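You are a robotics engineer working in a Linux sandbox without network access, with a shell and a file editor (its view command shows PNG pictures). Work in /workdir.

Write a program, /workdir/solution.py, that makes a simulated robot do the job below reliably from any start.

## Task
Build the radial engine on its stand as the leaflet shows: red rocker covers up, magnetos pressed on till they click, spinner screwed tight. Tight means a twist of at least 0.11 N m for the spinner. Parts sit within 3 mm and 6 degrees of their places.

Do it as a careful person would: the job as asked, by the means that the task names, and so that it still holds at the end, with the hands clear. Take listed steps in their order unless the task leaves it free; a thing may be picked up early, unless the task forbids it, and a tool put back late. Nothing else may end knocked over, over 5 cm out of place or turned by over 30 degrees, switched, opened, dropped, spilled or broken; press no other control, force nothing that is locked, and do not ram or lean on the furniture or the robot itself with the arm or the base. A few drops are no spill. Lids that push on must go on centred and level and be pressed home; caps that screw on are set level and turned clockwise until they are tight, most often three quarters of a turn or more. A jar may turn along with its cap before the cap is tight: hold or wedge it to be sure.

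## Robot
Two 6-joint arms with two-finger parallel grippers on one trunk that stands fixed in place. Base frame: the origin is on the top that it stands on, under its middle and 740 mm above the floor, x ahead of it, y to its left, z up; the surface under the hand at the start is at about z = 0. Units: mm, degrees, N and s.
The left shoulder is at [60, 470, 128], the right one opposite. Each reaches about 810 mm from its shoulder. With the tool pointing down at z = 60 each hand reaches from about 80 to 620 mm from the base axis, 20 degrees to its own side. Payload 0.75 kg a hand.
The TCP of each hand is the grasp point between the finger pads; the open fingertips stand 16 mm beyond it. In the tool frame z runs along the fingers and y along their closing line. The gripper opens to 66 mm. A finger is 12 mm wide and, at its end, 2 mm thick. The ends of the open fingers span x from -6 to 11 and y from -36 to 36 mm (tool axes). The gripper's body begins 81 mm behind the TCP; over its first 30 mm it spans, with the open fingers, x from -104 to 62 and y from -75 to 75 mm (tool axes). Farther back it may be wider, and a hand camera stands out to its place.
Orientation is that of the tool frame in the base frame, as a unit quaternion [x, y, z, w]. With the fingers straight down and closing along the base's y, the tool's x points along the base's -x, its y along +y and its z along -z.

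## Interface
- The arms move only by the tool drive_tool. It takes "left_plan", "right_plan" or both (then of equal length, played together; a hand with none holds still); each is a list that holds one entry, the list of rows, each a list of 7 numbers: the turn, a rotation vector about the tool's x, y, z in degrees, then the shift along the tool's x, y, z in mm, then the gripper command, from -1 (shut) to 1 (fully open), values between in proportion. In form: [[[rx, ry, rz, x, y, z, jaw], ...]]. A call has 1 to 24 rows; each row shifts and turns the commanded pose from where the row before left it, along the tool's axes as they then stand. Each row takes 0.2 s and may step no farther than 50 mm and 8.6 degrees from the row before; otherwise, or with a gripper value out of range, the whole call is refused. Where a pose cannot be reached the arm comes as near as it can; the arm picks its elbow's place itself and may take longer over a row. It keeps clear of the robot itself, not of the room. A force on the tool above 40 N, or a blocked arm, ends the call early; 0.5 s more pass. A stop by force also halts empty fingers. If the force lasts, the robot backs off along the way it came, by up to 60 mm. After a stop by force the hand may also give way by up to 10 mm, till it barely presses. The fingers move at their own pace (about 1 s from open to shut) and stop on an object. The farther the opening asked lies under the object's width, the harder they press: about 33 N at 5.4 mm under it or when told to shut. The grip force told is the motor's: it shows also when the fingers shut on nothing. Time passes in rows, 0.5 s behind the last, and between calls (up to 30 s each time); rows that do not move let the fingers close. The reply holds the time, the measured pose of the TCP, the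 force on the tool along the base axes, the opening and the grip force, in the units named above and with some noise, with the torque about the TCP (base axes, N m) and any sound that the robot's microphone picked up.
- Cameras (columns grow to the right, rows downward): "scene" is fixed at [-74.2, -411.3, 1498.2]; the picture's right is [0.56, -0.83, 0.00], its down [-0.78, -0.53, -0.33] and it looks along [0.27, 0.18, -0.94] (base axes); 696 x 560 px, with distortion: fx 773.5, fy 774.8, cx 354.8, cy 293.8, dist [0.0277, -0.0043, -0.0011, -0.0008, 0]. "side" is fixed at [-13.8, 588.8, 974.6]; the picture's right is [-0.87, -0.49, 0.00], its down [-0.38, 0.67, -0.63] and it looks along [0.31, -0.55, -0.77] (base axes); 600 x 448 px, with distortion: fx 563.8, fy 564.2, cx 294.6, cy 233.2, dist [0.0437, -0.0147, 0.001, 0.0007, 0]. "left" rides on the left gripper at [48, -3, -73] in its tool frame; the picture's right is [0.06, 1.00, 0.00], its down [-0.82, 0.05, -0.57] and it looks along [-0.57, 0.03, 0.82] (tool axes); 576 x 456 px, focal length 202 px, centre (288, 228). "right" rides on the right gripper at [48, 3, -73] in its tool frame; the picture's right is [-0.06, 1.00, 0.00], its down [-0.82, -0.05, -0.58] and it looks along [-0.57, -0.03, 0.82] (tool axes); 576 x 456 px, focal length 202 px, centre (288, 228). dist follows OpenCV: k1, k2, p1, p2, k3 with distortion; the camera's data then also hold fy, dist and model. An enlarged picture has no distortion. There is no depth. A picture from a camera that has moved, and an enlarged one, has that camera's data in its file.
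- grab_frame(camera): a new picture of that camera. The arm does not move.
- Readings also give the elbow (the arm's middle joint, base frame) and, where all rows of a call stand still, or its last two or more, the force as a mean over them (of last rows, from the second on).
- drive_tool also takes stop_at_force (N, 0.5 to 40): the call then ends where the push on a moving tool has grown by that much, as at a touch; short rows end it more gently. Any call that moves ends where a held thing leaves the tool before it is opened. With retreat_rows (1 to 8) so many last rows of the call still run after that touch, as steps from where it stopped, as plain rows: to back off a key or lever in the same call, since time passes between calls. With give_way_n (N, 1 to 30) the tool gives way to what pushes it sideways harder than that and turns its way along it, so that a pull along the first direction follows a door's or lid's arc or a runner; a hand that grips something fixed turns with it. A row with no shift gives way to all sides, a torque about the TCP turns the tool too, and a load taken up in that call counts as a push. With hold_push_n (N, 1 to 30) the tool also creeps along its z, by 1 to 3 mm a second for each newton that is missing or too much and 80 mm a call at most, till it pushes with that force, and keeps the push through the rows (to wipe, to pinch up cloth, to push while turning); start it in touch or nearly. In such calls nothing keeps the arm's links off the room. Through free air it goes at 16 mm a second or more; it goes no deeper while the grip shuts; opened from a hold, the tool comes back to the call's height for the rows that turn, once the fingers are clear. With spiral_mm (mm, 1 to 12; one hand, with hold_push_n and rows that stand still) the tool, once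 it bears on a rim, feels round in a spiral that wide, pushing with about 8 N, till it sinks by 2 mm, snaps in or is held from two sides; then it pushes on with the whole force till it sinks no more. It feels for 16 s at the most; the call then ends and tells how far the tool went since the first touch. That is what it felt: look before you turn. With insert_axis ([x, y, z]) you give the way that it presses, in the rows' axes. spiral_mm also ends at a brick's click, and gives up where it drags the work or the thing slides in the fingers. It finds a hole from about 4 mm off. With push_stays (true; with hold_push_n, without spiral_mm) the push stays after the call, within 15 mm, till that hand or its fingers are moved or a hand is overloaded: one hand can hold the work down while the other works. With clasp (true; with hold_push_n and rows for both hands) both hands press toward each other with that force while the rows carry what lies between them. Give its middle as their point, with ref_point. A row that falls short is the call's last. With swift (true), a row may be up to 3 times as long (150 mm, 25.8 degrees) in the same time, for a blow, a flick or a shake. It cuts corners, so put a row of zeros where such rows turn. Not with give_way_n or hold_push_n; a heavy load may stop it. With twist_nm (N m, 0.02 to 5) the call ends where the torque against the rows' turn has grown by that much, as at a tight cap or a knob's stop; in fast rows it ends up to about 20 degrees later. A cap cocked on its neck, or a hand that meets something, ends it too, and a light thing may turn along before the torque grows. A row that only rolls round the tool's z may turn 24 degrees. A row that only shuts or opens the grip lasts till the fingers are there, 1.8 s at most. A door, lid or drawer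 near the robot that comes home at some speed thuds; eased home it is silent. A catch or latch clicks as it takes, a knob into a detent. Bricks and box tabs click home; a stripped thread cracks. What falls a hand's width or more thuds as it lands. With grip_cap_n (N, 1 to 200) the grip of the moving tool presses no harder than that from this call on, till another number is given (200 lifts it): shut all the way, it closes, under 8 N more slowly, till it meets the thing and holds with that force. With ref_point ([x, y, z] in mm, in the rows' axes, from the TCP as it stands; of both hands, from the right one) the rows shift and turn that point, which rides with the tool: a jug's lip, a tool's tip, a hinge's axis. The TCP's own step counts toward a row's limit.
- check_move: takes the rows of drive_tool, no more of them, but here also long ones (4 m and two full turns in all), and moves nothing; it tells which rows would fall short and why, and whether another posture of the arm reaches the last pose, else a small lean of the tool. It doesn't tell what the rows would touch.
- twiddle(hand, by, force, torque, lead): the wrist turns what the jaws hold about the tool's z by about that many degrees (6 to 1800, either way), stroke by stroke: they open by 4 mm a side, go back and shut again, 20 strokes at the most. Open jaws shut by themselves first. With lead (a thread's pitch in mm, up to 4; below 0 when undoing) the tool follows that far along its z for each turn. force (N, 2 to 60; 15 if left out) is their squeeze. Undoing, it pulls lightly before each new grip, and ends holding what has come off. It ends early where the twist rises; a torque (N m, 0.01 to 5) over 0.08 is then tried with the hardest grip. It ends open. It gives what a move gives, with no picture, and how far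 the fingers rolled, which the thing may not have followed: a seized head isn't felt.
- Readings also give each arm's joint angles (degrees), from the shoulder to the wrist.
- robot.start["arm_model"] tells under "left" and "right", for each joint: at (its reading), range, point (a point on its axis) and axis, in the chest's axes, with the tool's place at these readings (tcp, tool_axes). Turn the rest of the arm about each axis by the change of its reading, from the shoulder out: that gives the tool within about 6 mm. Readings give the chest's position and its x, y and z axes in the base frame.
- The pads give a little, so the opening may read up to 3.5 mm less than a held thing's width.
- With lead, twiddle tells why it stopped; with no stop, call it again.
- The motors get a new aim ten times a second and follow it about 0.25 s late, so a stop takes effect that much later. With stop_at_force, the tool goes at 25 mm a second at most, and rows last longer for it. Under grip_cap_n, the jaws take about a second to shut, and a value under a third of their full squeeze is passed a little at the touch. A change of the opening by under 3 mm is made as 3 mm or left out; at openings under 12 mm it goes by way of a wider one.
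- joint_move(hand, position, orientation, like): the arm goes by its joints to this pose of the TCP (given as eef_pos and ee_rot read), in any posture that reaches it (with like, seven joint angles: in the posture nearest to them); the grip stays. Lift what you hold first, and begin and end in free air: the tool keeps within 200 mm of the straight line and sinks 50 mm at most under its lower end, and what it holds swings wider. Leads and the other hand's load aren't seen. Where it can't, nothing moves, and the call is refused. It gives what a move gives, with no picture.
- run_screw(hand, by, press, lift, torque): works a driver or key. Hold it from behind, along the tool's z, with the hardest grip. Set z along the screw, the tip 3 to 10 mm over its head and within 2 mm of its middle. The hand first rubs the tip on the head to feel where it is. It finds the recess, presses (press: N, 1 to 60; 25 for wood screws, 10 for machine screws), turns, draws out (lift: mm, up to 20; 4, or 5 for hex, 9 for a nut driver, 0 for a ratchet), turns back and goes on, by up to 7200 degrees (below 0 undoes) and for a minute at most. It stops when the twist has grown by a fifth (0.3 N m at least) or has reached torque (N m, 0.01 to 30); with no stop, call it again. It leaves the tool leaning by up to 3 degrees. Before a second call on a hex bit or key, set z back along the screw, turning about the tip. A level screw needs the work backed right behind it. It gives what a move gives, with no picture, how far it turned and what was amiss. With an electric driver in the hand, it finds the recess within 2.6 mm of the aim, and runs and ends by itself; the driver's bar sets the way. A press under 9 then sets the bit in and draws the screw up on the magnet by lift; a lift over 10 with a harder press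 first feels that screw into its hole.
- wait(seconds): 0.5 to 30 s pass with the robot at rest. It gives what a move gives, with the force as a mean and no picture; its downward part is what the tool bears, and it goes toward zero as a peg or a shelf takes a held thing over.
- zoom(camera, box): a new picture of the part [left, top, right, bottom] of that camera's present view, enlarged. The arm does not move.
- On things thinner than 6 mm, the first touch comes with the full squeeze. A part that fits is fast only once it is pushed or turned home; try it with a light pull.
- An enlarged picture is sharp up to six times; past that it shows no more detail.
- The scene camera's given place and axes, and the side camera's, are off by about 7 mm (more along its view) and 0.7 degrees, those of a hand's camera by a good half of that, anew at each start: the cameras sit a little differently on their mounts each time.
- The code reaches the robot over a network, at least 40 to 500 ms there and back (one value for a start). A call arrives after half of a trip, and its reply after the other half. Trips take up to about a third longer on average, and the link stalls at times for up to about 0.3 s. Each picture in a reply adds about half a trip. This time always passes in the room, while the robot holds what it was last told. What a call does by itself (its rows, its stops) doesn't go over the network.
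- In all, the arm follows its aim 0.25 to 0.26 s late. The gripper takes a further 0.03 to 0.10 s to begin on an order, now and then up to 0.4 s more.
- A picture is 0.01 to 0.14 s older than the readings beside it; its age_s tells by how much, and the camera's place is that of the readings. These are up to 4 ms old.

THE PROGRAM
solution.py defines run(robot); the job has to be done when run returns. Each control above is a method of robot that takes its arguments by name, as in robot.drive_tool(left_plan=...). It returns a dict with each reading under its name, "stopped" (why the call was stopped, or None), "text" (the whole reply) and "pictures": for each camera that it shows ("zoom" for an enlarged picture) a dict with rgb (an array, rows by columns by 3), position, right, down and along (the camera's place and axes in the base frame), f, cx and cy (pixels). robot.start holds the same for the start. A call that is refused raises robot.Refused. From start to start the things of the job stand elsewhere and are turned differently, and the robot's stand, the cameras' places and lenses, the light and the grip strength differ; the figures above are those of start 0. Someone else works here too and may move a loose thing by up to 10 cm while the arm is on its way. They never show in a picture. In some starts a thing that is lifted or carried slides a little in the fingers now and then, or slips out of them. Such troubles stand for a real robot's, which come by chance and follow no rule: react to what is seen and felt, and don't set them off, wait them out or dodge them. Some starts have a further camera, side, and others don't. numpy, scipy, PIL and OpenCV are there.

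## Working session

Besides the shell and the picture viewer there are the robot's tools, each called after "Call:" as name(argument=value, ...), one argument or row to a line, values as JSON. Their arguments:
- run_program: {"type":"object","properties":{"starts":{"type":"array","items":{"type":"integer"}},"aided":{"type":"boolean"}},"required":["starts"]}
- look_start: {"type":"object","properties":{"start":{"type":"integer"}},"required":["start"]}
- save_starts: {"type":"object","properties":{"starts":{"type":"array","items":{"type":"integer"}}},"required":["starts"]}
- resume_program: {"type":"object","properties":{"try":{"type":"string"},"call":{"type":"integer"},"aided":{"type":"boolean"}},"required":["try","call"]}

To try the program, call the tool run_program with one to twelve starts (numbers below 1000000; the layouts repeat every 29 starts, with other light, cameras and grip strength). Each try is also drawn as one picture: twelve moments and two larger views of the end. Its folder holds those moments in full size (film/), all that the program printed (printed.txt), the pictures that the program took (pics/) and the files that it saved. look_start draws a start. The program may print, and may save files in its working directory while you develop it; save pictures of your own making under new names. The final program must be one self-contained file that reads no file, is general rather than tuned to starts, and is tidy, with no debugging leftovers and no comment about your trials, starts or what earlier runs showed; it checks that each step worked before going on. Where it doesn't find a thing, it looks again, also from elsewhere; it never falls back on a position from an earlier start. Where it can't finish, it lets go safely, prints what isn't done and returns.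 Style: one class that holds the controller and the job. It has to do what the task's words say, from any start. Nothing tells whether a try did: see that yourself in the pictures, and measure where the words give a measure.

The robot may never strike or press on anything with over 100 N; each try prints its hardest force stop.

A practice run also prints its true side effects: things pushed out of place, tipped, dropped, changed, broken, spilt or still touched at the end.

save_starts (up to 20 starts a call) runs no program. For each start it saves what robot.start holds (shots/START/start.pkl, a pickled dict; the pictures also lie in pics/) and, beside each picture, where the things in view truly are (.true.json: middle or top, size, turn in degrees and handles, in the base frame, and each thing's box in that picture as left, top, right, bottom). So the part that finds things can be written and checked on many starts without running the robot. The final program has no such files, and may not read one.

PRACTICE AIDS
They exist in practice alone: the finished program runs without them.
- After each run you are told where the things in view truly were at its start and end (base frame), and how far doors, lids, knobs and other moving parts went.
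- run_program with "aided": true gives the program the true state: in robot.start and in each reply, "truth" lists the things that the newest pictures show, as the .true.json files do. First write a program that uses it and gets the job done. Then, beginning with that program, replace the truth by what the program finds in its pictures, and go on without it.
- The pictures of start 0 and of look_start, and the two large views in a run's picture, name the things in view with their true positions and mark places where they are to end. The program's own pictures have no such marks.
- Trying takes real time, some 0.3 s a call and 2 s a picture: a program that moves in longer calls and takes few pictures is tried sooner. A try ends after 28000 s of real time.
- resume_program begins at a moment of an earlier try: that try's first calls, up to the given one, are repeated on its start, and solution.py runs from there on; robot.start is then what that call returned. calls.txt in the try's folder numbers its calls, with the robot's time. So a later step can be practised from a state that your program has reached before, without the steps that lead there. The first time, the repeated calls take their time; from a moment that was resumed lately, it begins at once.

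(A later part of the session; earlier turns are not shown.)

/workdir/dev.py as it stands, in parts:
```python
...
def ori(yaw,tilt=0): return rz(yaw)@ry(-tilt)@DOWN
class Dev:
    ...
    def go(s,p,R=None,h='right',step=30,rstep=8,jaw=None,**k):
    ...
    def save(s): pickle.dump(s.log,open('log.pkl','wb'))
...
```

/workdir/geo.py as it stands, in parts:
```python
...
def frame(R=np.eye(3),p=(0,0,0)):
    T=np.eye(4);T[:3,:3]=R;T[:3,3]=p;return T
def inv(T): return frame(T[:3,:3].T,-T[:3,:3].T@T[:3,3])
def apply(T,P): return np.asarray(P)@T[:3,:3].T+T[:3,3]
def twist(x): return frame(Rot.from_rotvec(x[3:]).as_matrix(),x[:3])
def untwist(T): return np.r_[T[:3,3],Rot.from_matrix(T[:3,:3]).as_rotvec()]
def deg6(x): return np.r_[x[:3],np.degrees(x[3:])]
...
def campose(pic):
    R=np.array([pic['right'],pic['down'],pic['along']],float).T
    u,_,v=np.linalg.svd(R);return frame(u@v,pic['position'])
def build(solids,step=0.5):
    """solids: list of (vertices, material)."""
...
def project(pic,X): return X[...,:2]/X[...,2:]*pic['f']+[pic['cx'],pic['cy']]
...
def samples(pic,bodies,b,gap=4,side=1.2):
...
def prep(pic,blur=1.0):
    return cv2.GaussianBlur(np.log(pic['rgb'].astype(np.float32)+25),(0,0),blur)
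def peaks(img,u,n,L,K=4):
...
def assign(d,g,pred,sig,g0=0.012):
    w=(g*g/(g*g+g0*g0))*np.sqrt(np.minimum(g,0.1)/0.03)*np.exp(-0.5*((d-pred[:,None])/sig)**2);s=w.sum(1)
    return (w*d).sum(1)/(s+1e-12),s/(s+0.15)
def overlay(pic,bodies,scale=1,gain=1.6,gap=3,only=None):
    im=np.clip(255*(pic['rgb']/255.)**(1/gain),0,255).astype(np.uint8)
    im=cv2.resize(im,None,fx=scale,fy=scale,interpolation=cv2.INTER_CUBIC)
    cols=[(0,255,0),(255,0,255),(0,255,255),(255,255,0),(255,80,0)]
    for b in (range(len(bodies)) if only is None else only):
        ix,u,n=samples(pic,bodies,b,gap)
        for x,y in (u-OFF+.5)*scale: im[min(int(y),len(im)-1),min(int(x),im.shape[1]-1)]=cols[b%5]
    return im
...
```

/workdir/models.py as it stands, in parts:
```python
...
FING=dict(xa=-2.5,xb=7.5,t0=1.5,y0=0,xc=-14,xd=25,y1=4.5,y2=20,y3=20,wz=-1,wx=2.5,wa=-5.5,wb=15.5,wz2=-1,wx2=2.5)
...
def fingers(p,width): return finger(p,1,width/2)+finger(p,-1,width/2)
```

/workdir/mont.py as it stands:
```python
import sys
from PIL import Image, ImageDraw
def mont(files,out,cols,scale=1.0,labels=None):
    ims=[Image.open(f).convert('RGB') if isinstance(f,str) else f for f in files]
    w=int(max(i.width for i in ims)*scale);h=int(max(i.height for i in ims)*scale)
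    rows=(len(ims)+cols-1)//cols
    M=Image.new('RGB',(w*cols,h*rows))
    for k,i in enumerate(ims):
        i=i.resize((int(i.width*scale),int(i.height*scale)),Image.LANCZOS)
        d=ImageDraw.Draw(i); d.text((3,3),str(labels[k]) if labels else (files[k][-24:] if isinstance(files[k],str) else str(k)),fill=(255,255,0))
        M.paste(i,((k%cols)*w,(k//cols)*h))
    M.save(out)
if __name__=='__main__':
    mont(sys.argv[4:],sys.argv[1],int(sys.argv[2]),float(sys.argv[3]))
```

View /workdir/v/a.png

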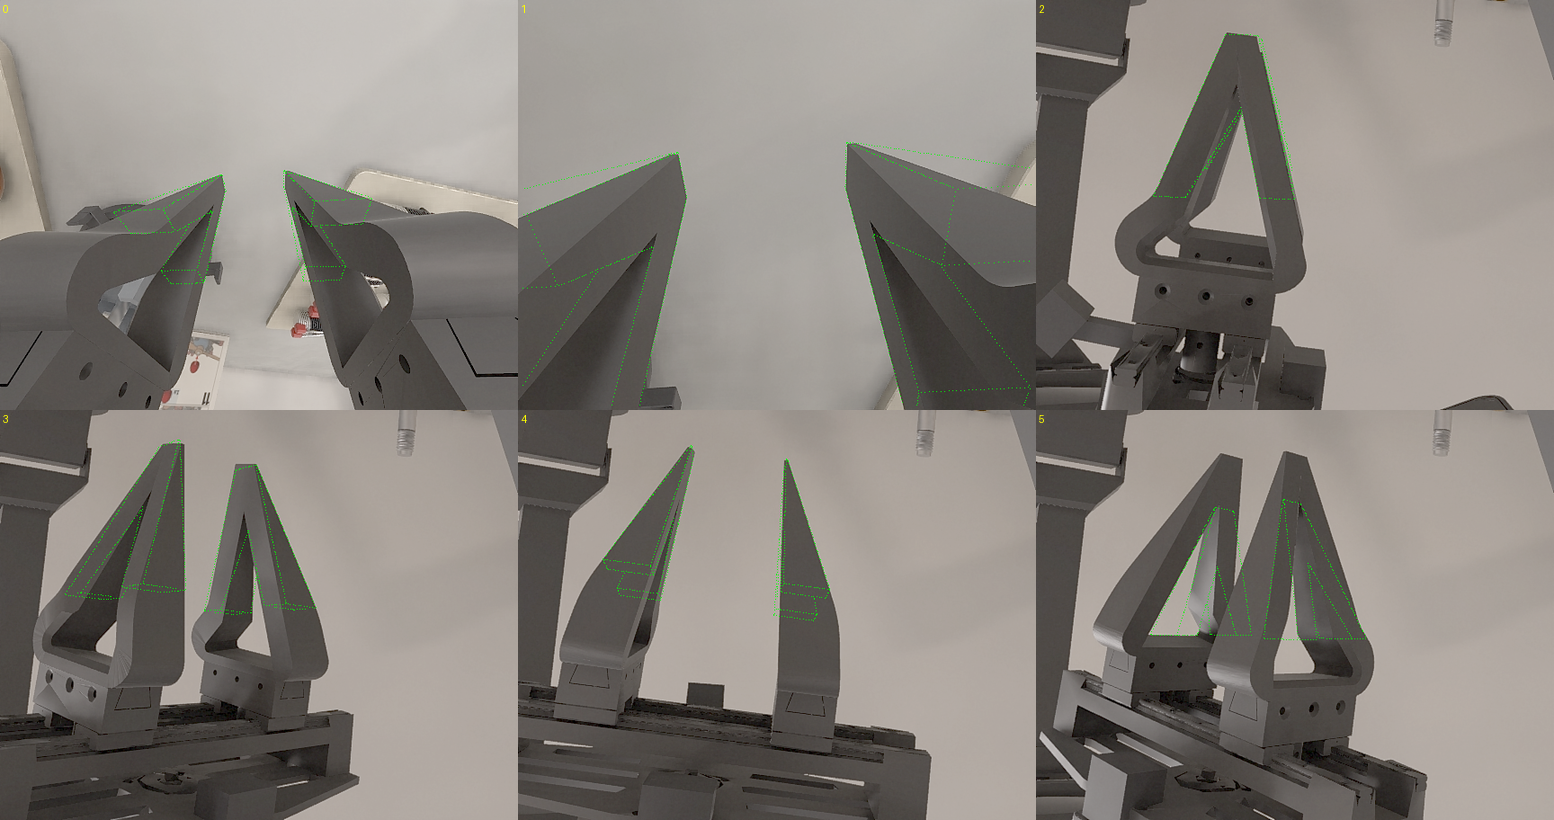

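```bash
cd /workdir; cat > t5.py <<'E'
from models import *
import geo,pickle
from PIL import Image
from mont import mont
B=pickle.load(open('runs/006_start24/log.pkl','rb'))
tool=lambda r,h:frame(Rot.from_quat(r[h+'_ee_rot']).as_matrix(),r[h+'_eef_pos'])
P=dict(FING);P.update(xa=-2.5,xb=7.7,t0=1.5,xc=-15,xd=25.5,y1=3.7,y2=18.5,wz=-1,wx=2,wa=-5,wb=16.4,y0=0)
def nominal(h):
    s=1 if h=='right' else -1
    return campose(dict(position=[47.8,2.9*s,-72.3],right=[-.0603*s,.9982,0],down=np.cross([-.5735,-.0347*s,.8184],[-.0603*s,.9982,0]),along=[-.5735,-.0347*s,.8184]))
groups=[dict(N=nominal('right'),views=[(B[i]['pic'],B[i]['read']['right_grip_width']) for i in (35,37,39,41,45,47,34,38)])]
for s in range(29):
    st=pickle.load(open(f'shots/{s}/start.pkl','rb'))
    for h in('right','left'): groups.append(dict(N=nominal(h),views=[(st['pictures'][h],66.)],name=(s,h)))
M=build(fingers(P,66),1.)
def keep(M):
    k=M['P'][:,2]>-27
    for n in('P','D','n1','n2','sharp','k','i','j','t'): M[n]=M[n][k]
    return M
M=keep(M)
def score(pic,img,T,M):
    ix,u,n=samples(pic,[(M,T)],0,4);return ix,u,n
for g in groups:
    pic,w=g['views'][0];img=prep(pic,1.5);T=inv(g['N']);ix,u,n=samples(pic,[(M,T)],0,4)
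    gx=cv2.Sobel(img.mean(2),5,1,0)/8;gy=cv2.Sobel(img.mean(2),5,0,1)/8
    a=np.arange(-10,10.1,1.);D=np.stack(np.meshgrid(a,a,np.arange(-18,18.1,1.5)),-1).reshape(-1,3)
    q=project(pic,apply(T,M['P'][ix])[None]+D[:,None]).astype(int);x=q[...,0].clip(0,575);y=q[...,1].clip(0,455)
    gn=np.abs(gx[y,x]*n[:,0]+gy[y,x]*n[:,1]);gt=np.abs(gx[y,x]*n[:,1]-gy[y,x]*n[:,0])
    g['T']=frame(np.eye(3),D[((gn-gt)/(gn+gt+.05)).mean(1).argmax()])@T;g['img']=[prep(p) for p,_ in g['views']]
free=[k for k in P if k not in('y3','wz2','wx2')]
for sig in (3,3,2,2,1.5,1.5,1,1,1):
    nv=len(groups);H=np.diag(np.r_[np.zeros(6*nv),[1.]*len(free)]);b=np.zeros(len(H));cache={}
    for k,g in enumerate(groups):
        ii=np.r_[6*k:6*k+6,6*nv:len(H)]
        e=untwist(inv(g['T'])@inv(inv(g['N'])))  # model-frame error
        C=inv(g['T']);c=C[:3,3];A=np.zeros((6,6));A[:3,:3]=-np.eye(3);A[:3,3:]=np.array([[0,-c[2],c[1]],[c[2],0,-c[0]],[-c[1],c[0],0]]);A[3:,3:]=-np.eye(3)
        e=np.r_[c-g['N'][:3,3],Rot.from_matrix(C[:3,:3]@g['N'][:3,:3].T).as_rotvec()];g['e']=e;Wp=np.diag(1/np.array([4,4,4,.005,.005,.005])**2)
        H[6*k:6*k+6,6*k:6*k+6]+=A.T@Wp@A*30;b[6*k:6*k+6]+=-A.T@Wp@e*30
        for (pic,w),img in zip(g['views'],g['img']):
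            if w not in cache:
                M=keep(build(fingers(P,w),1.));dV=[]
                for kk in free:
                    q=dict(P);q[kk]+=1e-3;dV.append((np.vstack([s[0] for s in fingers(q,w)])-M['V'])/1e-3)
                cache[w]=M,dV
            M,dV=cache[w];ix,u,n=samples(pic,[(M,g['T'])],0,4,.7);d,gg=peaks(img,u,n,int(2.5*sig+3))
            X=apply(g['T'],M['P'][ix]);f=pic['f'];Gm=np.c_[n*f/X[:,2:],-(n*X[:,:2]).sum(1)*f/X[:,2]**2]@g['T'][:3,:3];t=M['t'][ix][:,None]
            A=np.c_[Gm,np.cross(M['P'][ix],Gm),np.array([(Gm*(D[M['i'][ix]]*(1-t)+D[M['j'][ix]]*t)).sum(1) for D in dV]).T]
            z,ww=assign(d,gg,0*u[:,0],sig);g['res']=np.sqrt((ww*z*z).sum()/ww.sum());ww=ww/sig**2
            H[np.ix_(ii,ii)]+=A.T@(A*ww[:,None]);b[ii]+=A.T@(ww*z)
    x=np.linalg.solve(H,b)
    for k,g in enumerate(groups): g['T']=g['T']@twist(x[6*k:6*k+6])
    for k,dx in zip(free,x[6*nv:]): P[k]+=dx
print({k:round(P[k],2) for k in free})
E=np.array([deg6(g['e']) for g in groups[1:]]);print(E.mean(0),E.std(0),np.abs(E).max(0),np.array([g['res'] for g in groups]))
print(E[24],E[48],deg6(groups[0]['e']))
Ec=np.array([g['e'][:3]@g['N'][:3,:3] for g in groups[1:]]);print('camera axes',Ec.std(0),np.abs(Ec).max(0))
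g=groups[0]
mont([Image.fromarray(overlay(p,[(keep(build(fingers(P,w))),g['T'])],gap=3,gain=2)) for p,w in [g['views'][i] for i in(0,3,7)]],'v/a.png',3,1)
E
time python3 t5.py
```

```text
{'xa': np.float64(-1.61), 'xb': np.float64(7.84), 't0': np.float64(-0.02), 'y0': np.float64(0.15), 'xc': np.float64(-18.07), 'xd': np.float64(23.68), 'y1': np.float64(4.47), 'y2': np.float64(19.08), 'wz': np.float64(-4.43), 'wx': np.float64(1.38), 'wa': np.float64(-7.9), 'wb': np.float64(13.62)}
[ 0.    0.02  0.62 -0.   -0.01  0.  ] [3.02 2.14 3.62 0.04 0.03 0.04] [6.74 5.5  9.74 0.09 0.06 0.09] [0.7  0.79 0.84 0.7  0.98 0.74 0.77 0.96 0.74 0.8  0.86 0.99 0.87 0.74 0.8  0.95 0.78 0.84 0.82 0.82 0.91 0.7  0.87 0.67 0.73 0.73 0.72 0.79 0.95 0.65 0.92 0.79 0.7  0.88 0.67 0.81 0.92 0.78 0.88
 0.76 0.76 0.66 0.81 0.8  0.9  0.97 0.78 0.83 0.77 0.68 0.74 0.85 0.75 0.76 0.7  0.76 0.77 0.66 0.68]
[-3.64  0.56  2.22  0.03 -0.03 -0.07] [ 0.7   2.28  0.62 -0.08  0.02  0.07] [-0.05  2.26 -0.76 -0.21  0.52  0.13]
camera axes [2.15 2.11 4.21] [ 5.2   5.15 10.94]
real	0m14.111s
user	0m12.585s
sys	0m1.446s
```

View /workdir/v/a.png

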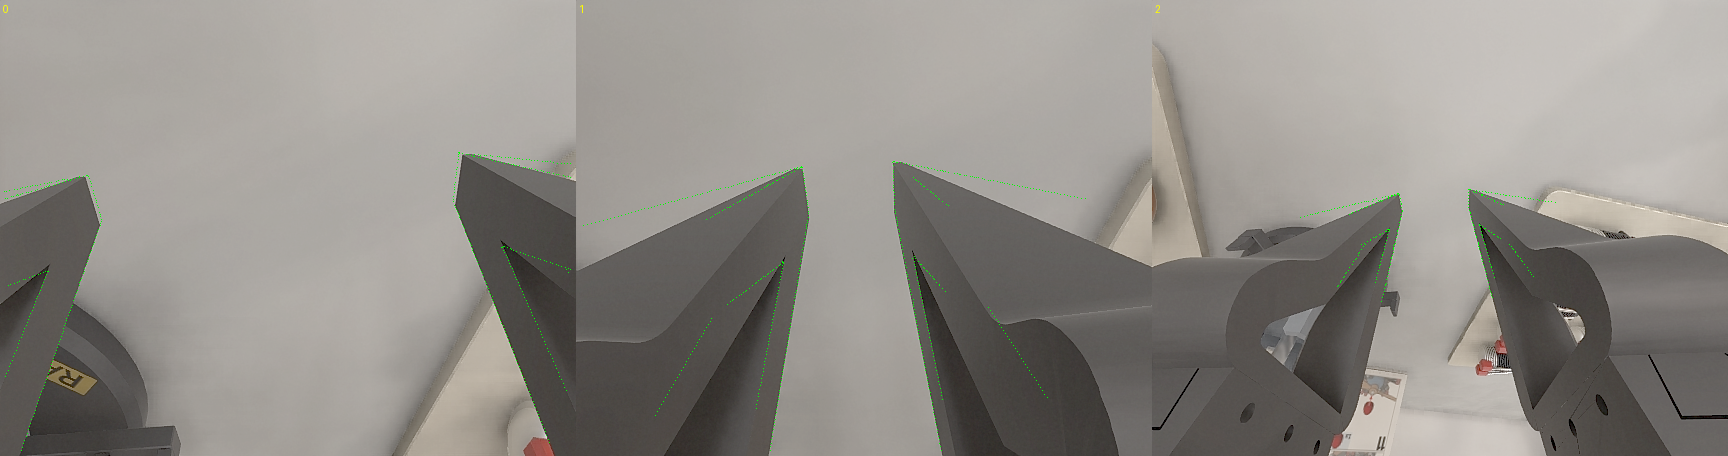

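```bash
cd /workdir; sed -i 's/P.update(xa=-2.5,xb=7.7,t0=1.5,xc=-15,xd=25.5,y1=3.7,y2=18.5,wz=-1,wx=2,wa=-5,wb=16.4,y0=0)/P.update(xa=-1.6,xb=7.8,t0=1.3,xc=-19,xd=19.5,y1=4.4,y2=19,wz=-3,wx=0.6,wa=-9.5,wb=10.5,y0=0)/; s/for sig in (3,3,2,2,1.5,1.5,1,1,1)/for sig in (4,4,4,3,3,2,2,1.5,1.5,1,1,1,1,1)/; s/print({k:round(P\[k\],2)/print({k:round(float(P[k]),2)/' t5.py; python3 t5.py
```

```text
{'xa': -1.05, 'xb': 8.79, 't0': 2.33, 'y0': -0.07, 'xc': -18.86, 'xd': 18.49, 'y1': 4.95, 'y2': 21.43, 'wz': -2.3, 'wx': 2.73, 'wa': -10.64, 'wb': 8.47}
[-0.01  0.05  0.2   0.    0.   -0.  ] [3.14 2.15 3.13 0.06 0.03 0.09] [7.36 5.41 7.44 0.14 0.07 0.26] [0.61 0.72 0.63 0.67 0.7  0.58 0.66 0.67 0.64 0.65 0.76 0.6  0.63 0.61 0.63 0.63 0.63 0.74 0.68 0.73 0.64 0.6  0.68 0.61 0.64 0.61 0.65 0.66 0.75 0.56 0.77 0.57 0.64 0.67 0.58 0.67 0.63 0.72 0.76
 0.69 0.61 0.59 0.66 0.61 0.7  0.71 0.68 0.6  0.68 0.64 0.67 0.65 0.67 0.62 0.64 0.6  0.69 0.58 0.67]
[-3.56  0.59  1.91  0.06 -0.03 -0.12] [ 0.89  2.28  1.93 -0.06  0.06  0.05] [ 0.84  1.97  1.64 -0.28  0.22 -0.02]
camera axes [2.17 2.3  3.78] [5.1 5.3 8.2]
```

View /workdir/v/a.png

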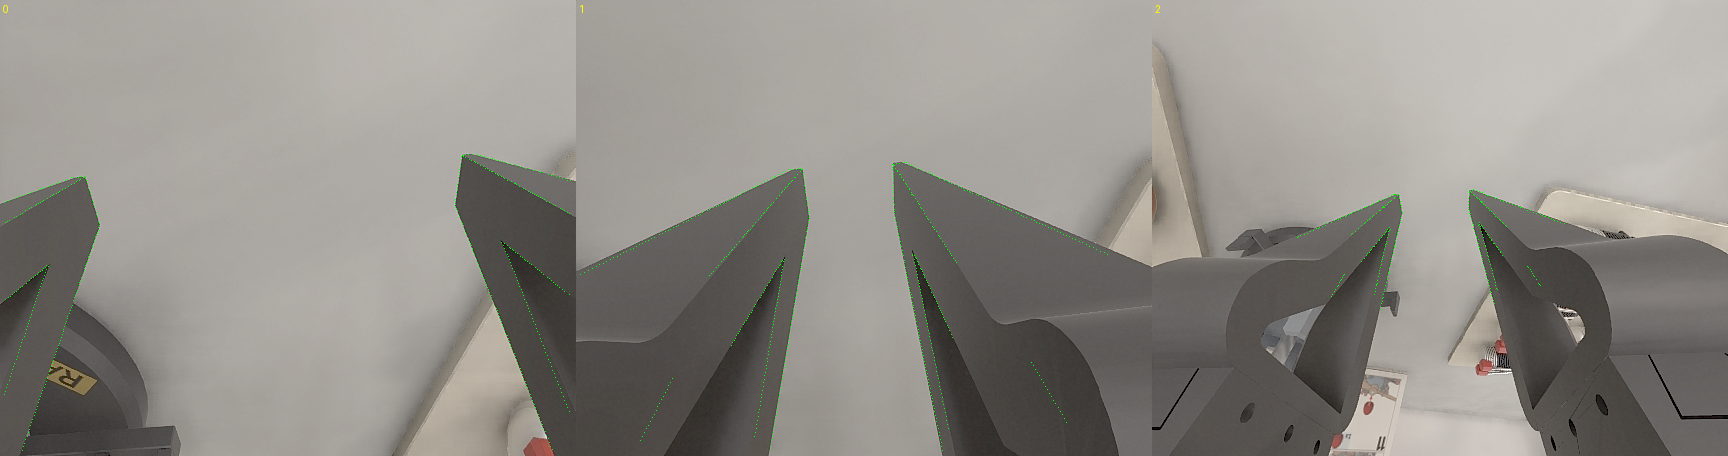

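```bash
cd /workdir; cat >> dev.py <<'E'
from geo import frame,inv,twist,untwist,deg6,apply
class Kin:
    def __init__(s,start,h='right'):
        m=start['arm_model'][h];k=[0,1,3,4,5,6];s.k=k;s.h=h
        s.at=np.array(m['at'])[k];s.ax=np.array(m['axis'])[k];s.ax/=np.linalg.norm(s.ax,axis=1)[:,None];s.pt=np.array(m['point'])[k]+start['chest position']
        u,_,v=np.linalg.svd(np.array(m['tool_axes']).T);s.T0=frame(u@v,np.array(m['tcp'])+start['chest position'])
    def fk(s,q):
        T=np.eye(4);A=[];P=[]
        for j in range(6):
            A.append(T[:3,:3]@s.ax[j]);P.append(apply(T,s.pt[j]))
            R=Rot.from_rotvec(s.ax[j]*np.radians(q[j]-s.at[j])).as_matrix();T=T@frame(R,s.pt[j]-R@s.pt[j])
        T=T@s.T0;A=np.array(A);return T,np.c_[np.cross(A,T[:3,3]-np.array(P)),A].T*np.pi/180
    def ik(s,T,q):
        q=np.array(q,float)
        for i in range(30):
            F,J=s.fk(q);e=np.r_[T[:3,3]-F[:3,3],Rot.from_matrix(T[:3,:3]@F[:3,:3].T).as_rotvec()]
            dq=np.linalg.solve(J,e);q+=dq*min(1,20/np.abs(dq).max().clip(1e-9))
            if np.abs(dq).max()<1e-4: break
        return q
    def read(s,r): return s.ik(frame(Rot.from_quat(r[s.h+'_ee_rot']).as_matrix(),r[s.h+'_eef_pos']),np.array(r[s.h+'_joint angles'])[s.k])
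E
cat > solution.py <<'E'
import sys; sys.path.insert(0,'/workdir')
from dev import *
def run(robot):
    d=Dev(robot);K=Kin(robot.start);out=[]
    d.go([330,330,300],ori(0),h='left')
    for p,yaw in(([300,-200,200],30),([430,-160,180],120)):
        d.go(p,ori(yaw));q0=K.ik(frame(ori(yaw),p),K.read(d.last))
        seq=np.r_[np.arange(0,1.01,.1),np.arange(.9,-1.01,-.1),np.arange(-.9,1.01,.1)]
        for a in seq:
            qc=q0+a*np.array([1,1,1,2,2,2]);T=K.fk(qc)[0];d.go(T[:3,3],T[:3,:3]);r=d.last
            tau=K.fk(qc)[1].T@np.r_[np.array(r['right_ft_force'])/1000,r['right_wrist_torque']]*180/np.pi
            out.append(np.r_[qc-q0,K.read(r)-q0,np.array(r['right_joint angles'])[K.k]-q0,tau])
    np.save('fr.npy',out)
E
cat > plot.py <<'E'
import numpy as np,cv2
def plot(panels,out='v/a.png',cols=3,size=(420,300)):
    W,H=size;rows=(len(panels)+cols-1)//cols;im=np.full((H*rows,W*cols,3),255,np.uint8)
    C=[(200,0,0),(0,140,0),(0,0,220),(180,0,180),(0,160,200),(90,90,90)]
    for k,(title,series) in enumerate(panels):
        ox,oy=(k%cols)*W,(k//cols)*H;X=np.concatenate([s[0] for s in series]);Y=np.concatenate([s[1] for s in series])
        x0,x1,y0,y1=X.min(),X.max()+1e-9,Y.min(),Y.max()+1e-9
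        f=lambda x,y:(int(ox+10+(x-x0)/(x1-x0)*(W-20)),int(oy+H-10-(y-y0)/(y1-y0)*(H-35)))
        cv2.rectangle(im,(ox,oy),(ox+W-1,oy+H-1),(180,180,180))
        if y0<0<y1: cv2.line(im,f(x0,0),f(x1,0),(200,200,200))
        for i,(x,y) in enumerate(series):
            pts=np.array([f(a,b) for a,b in zip(x,y)]);cv2.polylines(im,[pts],False,C[i%6],1,cv2.LINE_AA)
            for p in pts: cv2.circle(im,tuple(map(int,p)),1,C[i%6],-1)
        cv2.putText(im,f'{title} x[{x0:.2f},{x1:.2f}] y[{y0:.2f},{y1:.2f}]',(ox+5,oy+15),0,.45,(0,0,0),1,cv2.LINE_AA)
    cv2.imwrite(out,im)
E
```

```text
(no output)
```

Call:
run_program(
  starts=[24,3],
  aided=true,
)

```text
start 24: the program ran to its end; ended at 104 s after 105 calls; force stops 0; side effects: none; picture: runs/007_start24/film.png
truly, at the start (base frame, mm): engine stand middle [341.0, -196.0, 75.0], turned -104.0 degrees; exhaust ring middle [282.0, -373.0, 15.0], turned -90.0 degrees; cam drum middle [282.0, -373.0, 20.0], turned -90.0 degrees; engine cylinder middle [190.0, -12.0, 24.0], turned -76.0 degrees; engine cylinder middle [168.0, 80.0, 24.0], turned -76.0 degrees; engine cylinder middle [255.0, 4.0, 24.0], turned -76.0 degrees; engine cylinder middle [232.0, 95.0, 24.0], turned -76.0 degrees; engine cylinder middle [319.0, 20.0, 24.0], turned -76.0 degrees; engine cylinder middle [296.0, 111.0, 24.0], turned -76.0 degrees; engine cylinder middle [383.0, 36.0, 24.0], turned -76.0 degrees; front crankcase middle [432.0, -351.0, 23.0], turned -90.0 degrees; planet gear middle [329.0, -501.0, 14.0], turned -90.0 degrees; planet gear middle [377.0, -501.0, 14.0], turned -90.0 degrees; planet gear middle [425.0, -501.0, 14.0], turned -90.0 degrees; sun gear middle [473.0, -500.0, 19.0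], turned -90.0 degrees; nose case middle [371.0, 131.0, 24.0], turned -76.0 degrees
truly, at the end (base frame, mm): engine stand middle [341.0, -196.0, 75.0], turned -104.0 degrees; exhaust ring middle [282.0, -373.0, 15.0], turned -90.0 degrees; cam drum middle [282.0, -373.0, 20.0], turned -90.0 degrees; engine cylinder middle [190.0, -12.0, 24.0], turned -76.0 degrees; engine cylinder middle [168.0, 80.0, 24.0], turned -76.0 degrees; engine cylinder middle [255.0, 4.0, 24.0], turned -76.0 degrees; engine cylinder middle [232.0, 95.0, 24.0], turned -76.0 degrees; engine cylinder middle [319.0, 20.0, 24.0], turned -76.0 degrees; engine cylinder middle [296.0, 111.0, 24.0], turned -76.0 degrees; engine cylinder middle [383.0, 36.0, 24.0], turned -76.0 degrees; front crankcase middle [432.0, -351.0, 23.0], turned -90.0 degrees; planet gear middle [329.0, -501.0, 14.0], turned -90.0 degrees; planet gear middle [377.0, -501.0, 14.0], turned -90.0 degrees; planet gear middle [425.0, -501.0, 14.0], turned -90.0 degrees; sun gear middle [473.0, -500.0, 19.0], turned -90.0 degrees; nose case middle [371.0, 131.0, 24.0], turned -76.0 degrees

start 3: the program ran to its end; ended at 100 s after 105 calls; force stops 0; side effects: none; picture: runs/007_start3/film.png
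truly, at the start (base frame, mm): engine stand middle [410.0, -207.0, 75.0], turned -65.0 degrees; exhaust ring middle [294.0, -409.0, 15.0], turned -96.0 degrees; cam drum middle [294.0, -409.0, 20.0], turned -96.0 degrees; engine cylinder middle [174.0, -34.0, 24.0], turned -68.0 degrees; engine cylinder middle [139.0, 53.0, 24.0], turned -68.0 degrees; engine cylinder middle [235.0, -9.0, 24.0], turned -68.0 degrees; engine cylinder middle [200.0, 78.0, 24.0], turned -68.0 degrees; engine cylinder middle [296.0, 16.0, 24.0], turned -68.0 degrees; engine cylinder middle [261.0, 103.0, 24.0], turned -68.0 degrees; engine cylinder middle [358.0, 41.0, 24.0], turned -68.0 degrees; front crankcase middle [445.0, -403.0, 23.0], turned -96.0 degrees; planet gear middle [326.0, -541.0, 14.0], turned -96.0 degrees; planet gear middle [373.0, -546.0, 14.0], turned -96.0 degrees; planet gear middle [421.0, -551.0, 14.0], turned -96.0 degrees; sun gear middle [469.0, -556.0, 19.0], turned -96.0 degrees; nose case middle [332.0, 134.0, 24.0], turned -68.0 degrees
truly, at the end (base frame, mm): engine stand middle [410.0, -207.0, 75.0], turned -65.0 degrees; exhaust ring middle [294.0, -409.0, 15.0], turned -96.0 degrees; cam drum middle [294.0, -409.0, 20.0], turned -96.0 degrees; engine cylinder middle [174.0, -34.0, 24.0], turned -68.0 degrees; engine cylinder middle [139.0, 53.0, 24.0], turned -68.0 degrees; engine cylinder middle [235.0, -9.0, 24.0], turned -68.0 degrees; engine cylinder middle [200.0, 78.0, 24.0], turned -68.0 degrees; engine cylinder middle [296.0, 16.0, 24.0], turned -68.0 degrees; engine cylinder middle [261.0, 103.0, 24.0], turned -68.0 degrees; engine cylinder middle [358.0, 41.0, 24.0], turned -68.0 degrees; front crankcase middle [445.0, -403.0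, 23.0], turned -96.0 degrees; planet gear middle [326.0, -541.0, 14.0], turned -96.0 degrees; planet gear middle [373.0, -546.0, 14.0], turned -96.0 degrees; planet gear middle [421.0, -551.0, 14.0], turned -96.0 degrees; sun gear middle [469.0, -556.0, 19.0], turned -96.0 degrees; nose case middle [332.0, 134.0, 24.0], turned -68.0 degrees
```

```bash
cd /workdir; python3 - <<'E'
from plot import *
import glob
D=[np.load(f) for f in sorted(glob.glob('runs/*/fr.npy'))];D=[h for d in D for h in np.split(d,2)]
plot([(f'j{j} cmd-q',[(d[:,j],d[:,j]-d[:,6+j]) for d in D]) for j in range(6)]+[(f'j{j} tau',[(d[:,j],d[:,18+j]) for d in D]) for j in range(6)],size=(440,250))
E
```

```text
(no output)
```

View /workdir/v/a.png

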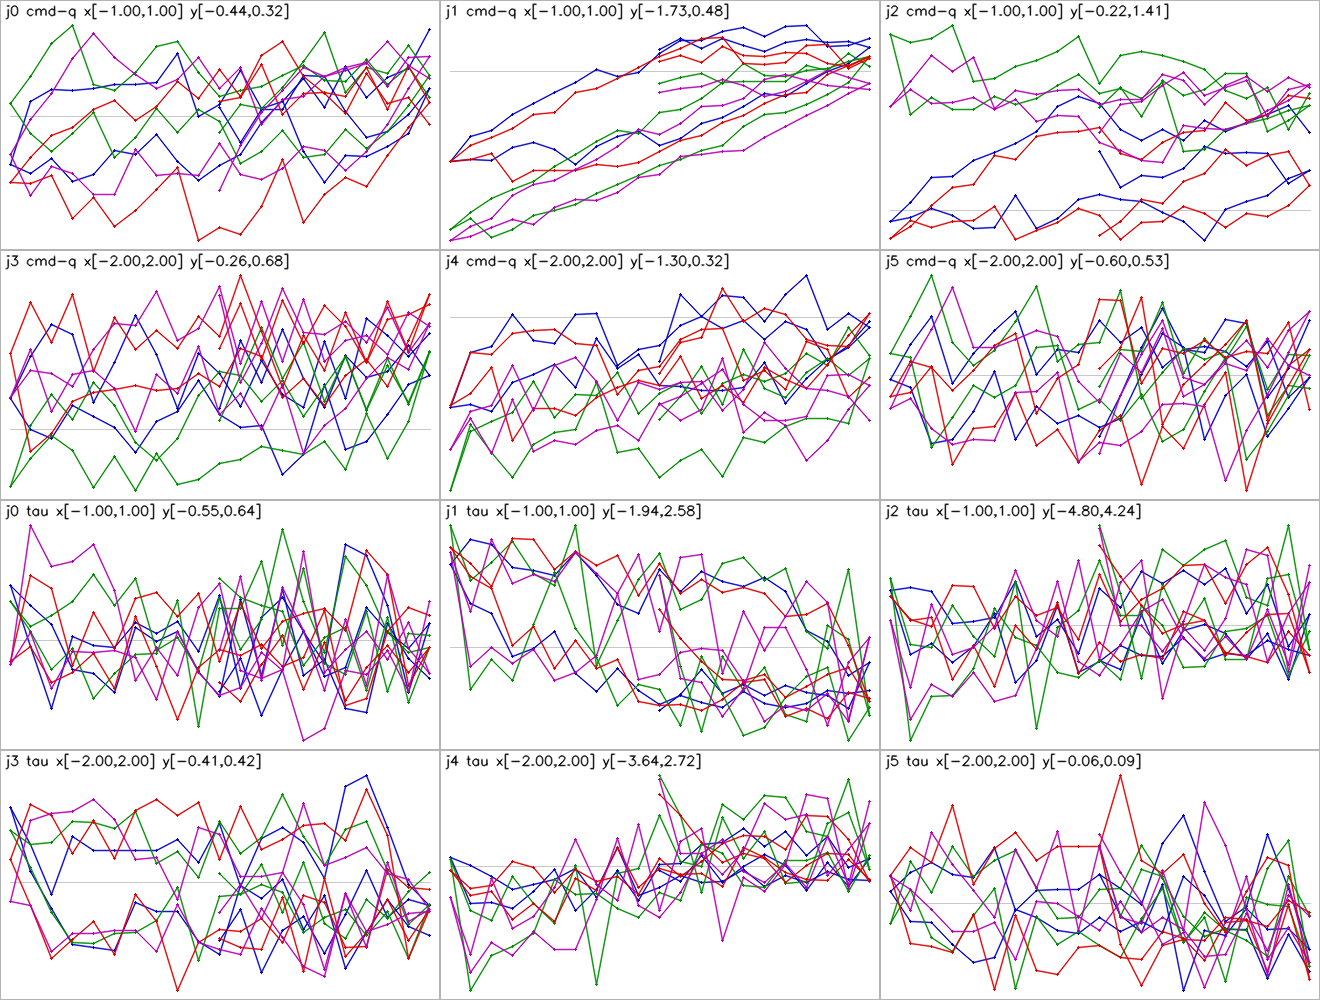

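```bash
cd /workdir; ls -la; wc -l *.py; cat dev.py
```

```text
total 96
drwxr-xr-x  8 agent agent 4096 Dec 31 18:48 .
drwxr-xr-x 22 root  root  4096 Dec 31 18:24 ..
drwxr-xr-x  2 agent agent 4096 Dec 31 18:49 __pycache__
-rw-r--r--  1 agent agent 3659 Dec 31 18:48 dev.py
-rw-r--r--  1 agent agent 8899 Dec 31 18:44 geo.py
-rw-r--r--  1 agent agent 6178 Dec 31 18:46 models.py
-rw-r--r--  1 agent agent  738 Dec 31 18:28 mont.py
drwxr-xr-x  2 agent agent 4096 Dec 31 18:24 pics
-rw-r--r--  1 agent agent 1045 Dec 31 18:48 plot.py
drwxr-xr-x  8 agent agent 4096 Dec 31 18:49 runs
drwxr-xr-x 31 agent agent 4096 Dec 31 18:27 shots
-rw-r--r--  1 agent agent  298 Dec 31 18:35 showlog.py
-rw-r--r--  1 agent agent  713 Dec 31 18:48 solution.py
drwxr-xr-x  3 agent agent 4096 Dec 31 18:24 start0
-rw-r--r--  1 agent agent  812 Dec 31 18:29 stats.py
-rw-r--r--  1 agent agent  587 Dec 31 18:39 t1.py
-rw-r--r--  1 agent agent 1332 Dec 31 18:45 t2.py
-rw-r--r--  1 agent agent  933 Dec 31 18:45 t3.py
-rw-r--r--  1 agent agent  912 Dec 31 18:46 t4.py
-rw-r--r--  1 agent agent 3816 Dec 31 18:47 t5.py
drwxr-xr-x  2 agent agent 4096 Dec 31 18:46 v
   64 dev.py
  149 geo.py
   81 models.py
   14 mont.py
   15 plot.py
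    6 showlog.py
   13 solution.py
   13 stats.py
   12 t1.py
   21 t2.py
   15 t3.py
   17 t4.py
   58 t5.py
  478 total
import numpy as np, time, os, pickle
from scipy.spatial.transform import Rotation as Rot
np.set_printoptions(precision=2,suppress=True,linewidth=200)
def rz(a): return Rot.from_euler('z',a,degrees=True).as_matrix()
def ry(a): return Rot.from_euler('y',a,degrees=True).as_matrix()
def rx(a): return Rot.from_euler('x',a,degrees=True).as_matrix()
DOWN=np.diag([-1.,1,-1])
def ori(yaw,tilt=0): return rz(yaw)@ry(-tilt)@DOWN
class Dev:
    def __init__(s,robot):
        s.r=robot; s.last=robot.start; s.log=[]
        s.cmd={h:s.pose(h) for h in('left','right')}; s.jaw={h:s.last[h+'_grip_width']/33-1 for h in s.cmd}
        s.jaw={h:min(1,max(-1,j)) for h,j in s.jaw.items()}
        s.n=0
    def pose(s,h='right'):
        return np.array(s.last[h+'_eef_pos']),Rot.from_quat(s.last[h+'_ee_rot']).as_matrix()
    def go(s,p,R=None,h='right',step=30,rstep=8,jaw=None,**k):
        p0,R0=s.cmd[h]; p=np.array(p,float)
        if R is None: R=R0
        if jaw is not None: s.jaw[h]=jaw
        w=Rot.from_matrix(R0.T@R).as_rotvec(degrees=True)
        n=int(max(1,np.ceil(np.linalg.norm(p-p0)/step),np.ceil(np.linalg.norm(w)/rstep)))
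        rows=[];Rc=R0
        for i in range(n):
            rows.append(list(w/n)+list(Rc.T@(p-p0)/n)+[s.jaw[h]])
            Rc=Rc@Rot.from_rotvec(w/n,degrees=True).as_matrix()
        for i in range(0,n,24):
            s.last=s.r.drive_tool(**{h+'_plan':[[list(map(float,r)) for r in rows[i:i+24]]]},**k)
            if s.last['stopped']: print('STOP',s.last['stopped']); s.cmd[h]=s.pose(h); return False
        s.cmd[h]=(p,R); return True
    def shot(s,cam,box=None,tag=''):
        r=s.r.grab_frame(camera=cam) if box is None else s.r.zoom(camera=cam,box=[int(b) for b in box])
        pic=list(r['pictures'].values())[0]
        s.log.append(dict(cam=cam,box=box,tag=tag,pic=pic,read={k:v for k,v in s.last.items() if k not in('pictures','text','truth')},truth=r.get('truth'),cmd=dict(s.cmd)))
        return pic
    def save(s): pickle.dump(s.log,open('log.pkl','wb'))
def proj(pic,P):
    d=np.array(P,float)-pic['position']; z=d@pic['along']
    return np.array([pic['cx']+pic['f']*(d@pic['right'])/z,pic['cy']+pic['f']*(d@pic['down'])/z])
def boxat(pic,P,rad):
    u=proj(pic,P); z=np.linalg.norm(np.array(P)-pic['position']); H,W=pic['rgb'].shape[:2]
    hh=min(H/2,max(H/12,pic['f']*rad/z)); hw=hh*W/H
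    x=np.clip(u[0],hw,W-hw); y=np.clip(u[1],hh,H-hh)
    return [x-hw,y-hh,x+hw,y+hh]
from geo import frame,inv,twist,untwist,deg6,apply
class Kin:
    def __init__(s,start,h='right'):
        m=start['arm_model'][h];k=[0,1,3,4,5,6];s.k=k;s.h=h
        s.at=np.array(m['at'])[k];s.ax=np.array(m['axis'])[k];s.ax/=np.linalg.norm(s.ax,axis=1)[:,None];s.pt=np.array(m['point'])[k]+start['chest position']
        u,_,v=np.linalg.svd(np.array(m['tool_axes']).T);s.T0=frame(u@v,np.array(m['tcp'])+start['chest position'])
    def fk(s,q):
        T=np.eye(4);A=[];P=[]
        for j in range(6):
            A.append(T[:3,:3]@s.ax[j]);P.append(apply(T,s.pt[j]))
            R=Rot.from_rotvec(s.ax[j]*np.radians(q[j]-s.at[j])).as_matrix();T=T@frame(R,s.pt[j]-R@s.pt[j])
        T=T@s.T0;A=np.array(A);return T,np.c_[np.cross(A,T[:3,3]-np.array(P)),A].T*np.pi/180
    def ik(s,T,q):
        q=np.array(q,float)
        for i in range(30):
            F,J=s.fk(q);e=np.r_[T[:3,3]-F[:3,3],Rot.from_matrix(T[:3,:3]@F[:3,:3].T).as_rotvec()]
            dq=np.linalg.solve(J,e);q+=dq*min(1,20/np.abs(dq).max().clip(1e-9))
            if np.abs(dq).max()<1e-4: break
        return q
    def read(s,r): return s.ik(frame(Rot.from_quat(r[s.h+'_ee_rot']).as_matrix(),r[s.h+'_eef_pos']),np.array(r[s.h+'_joint angles'])[s.k])
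```

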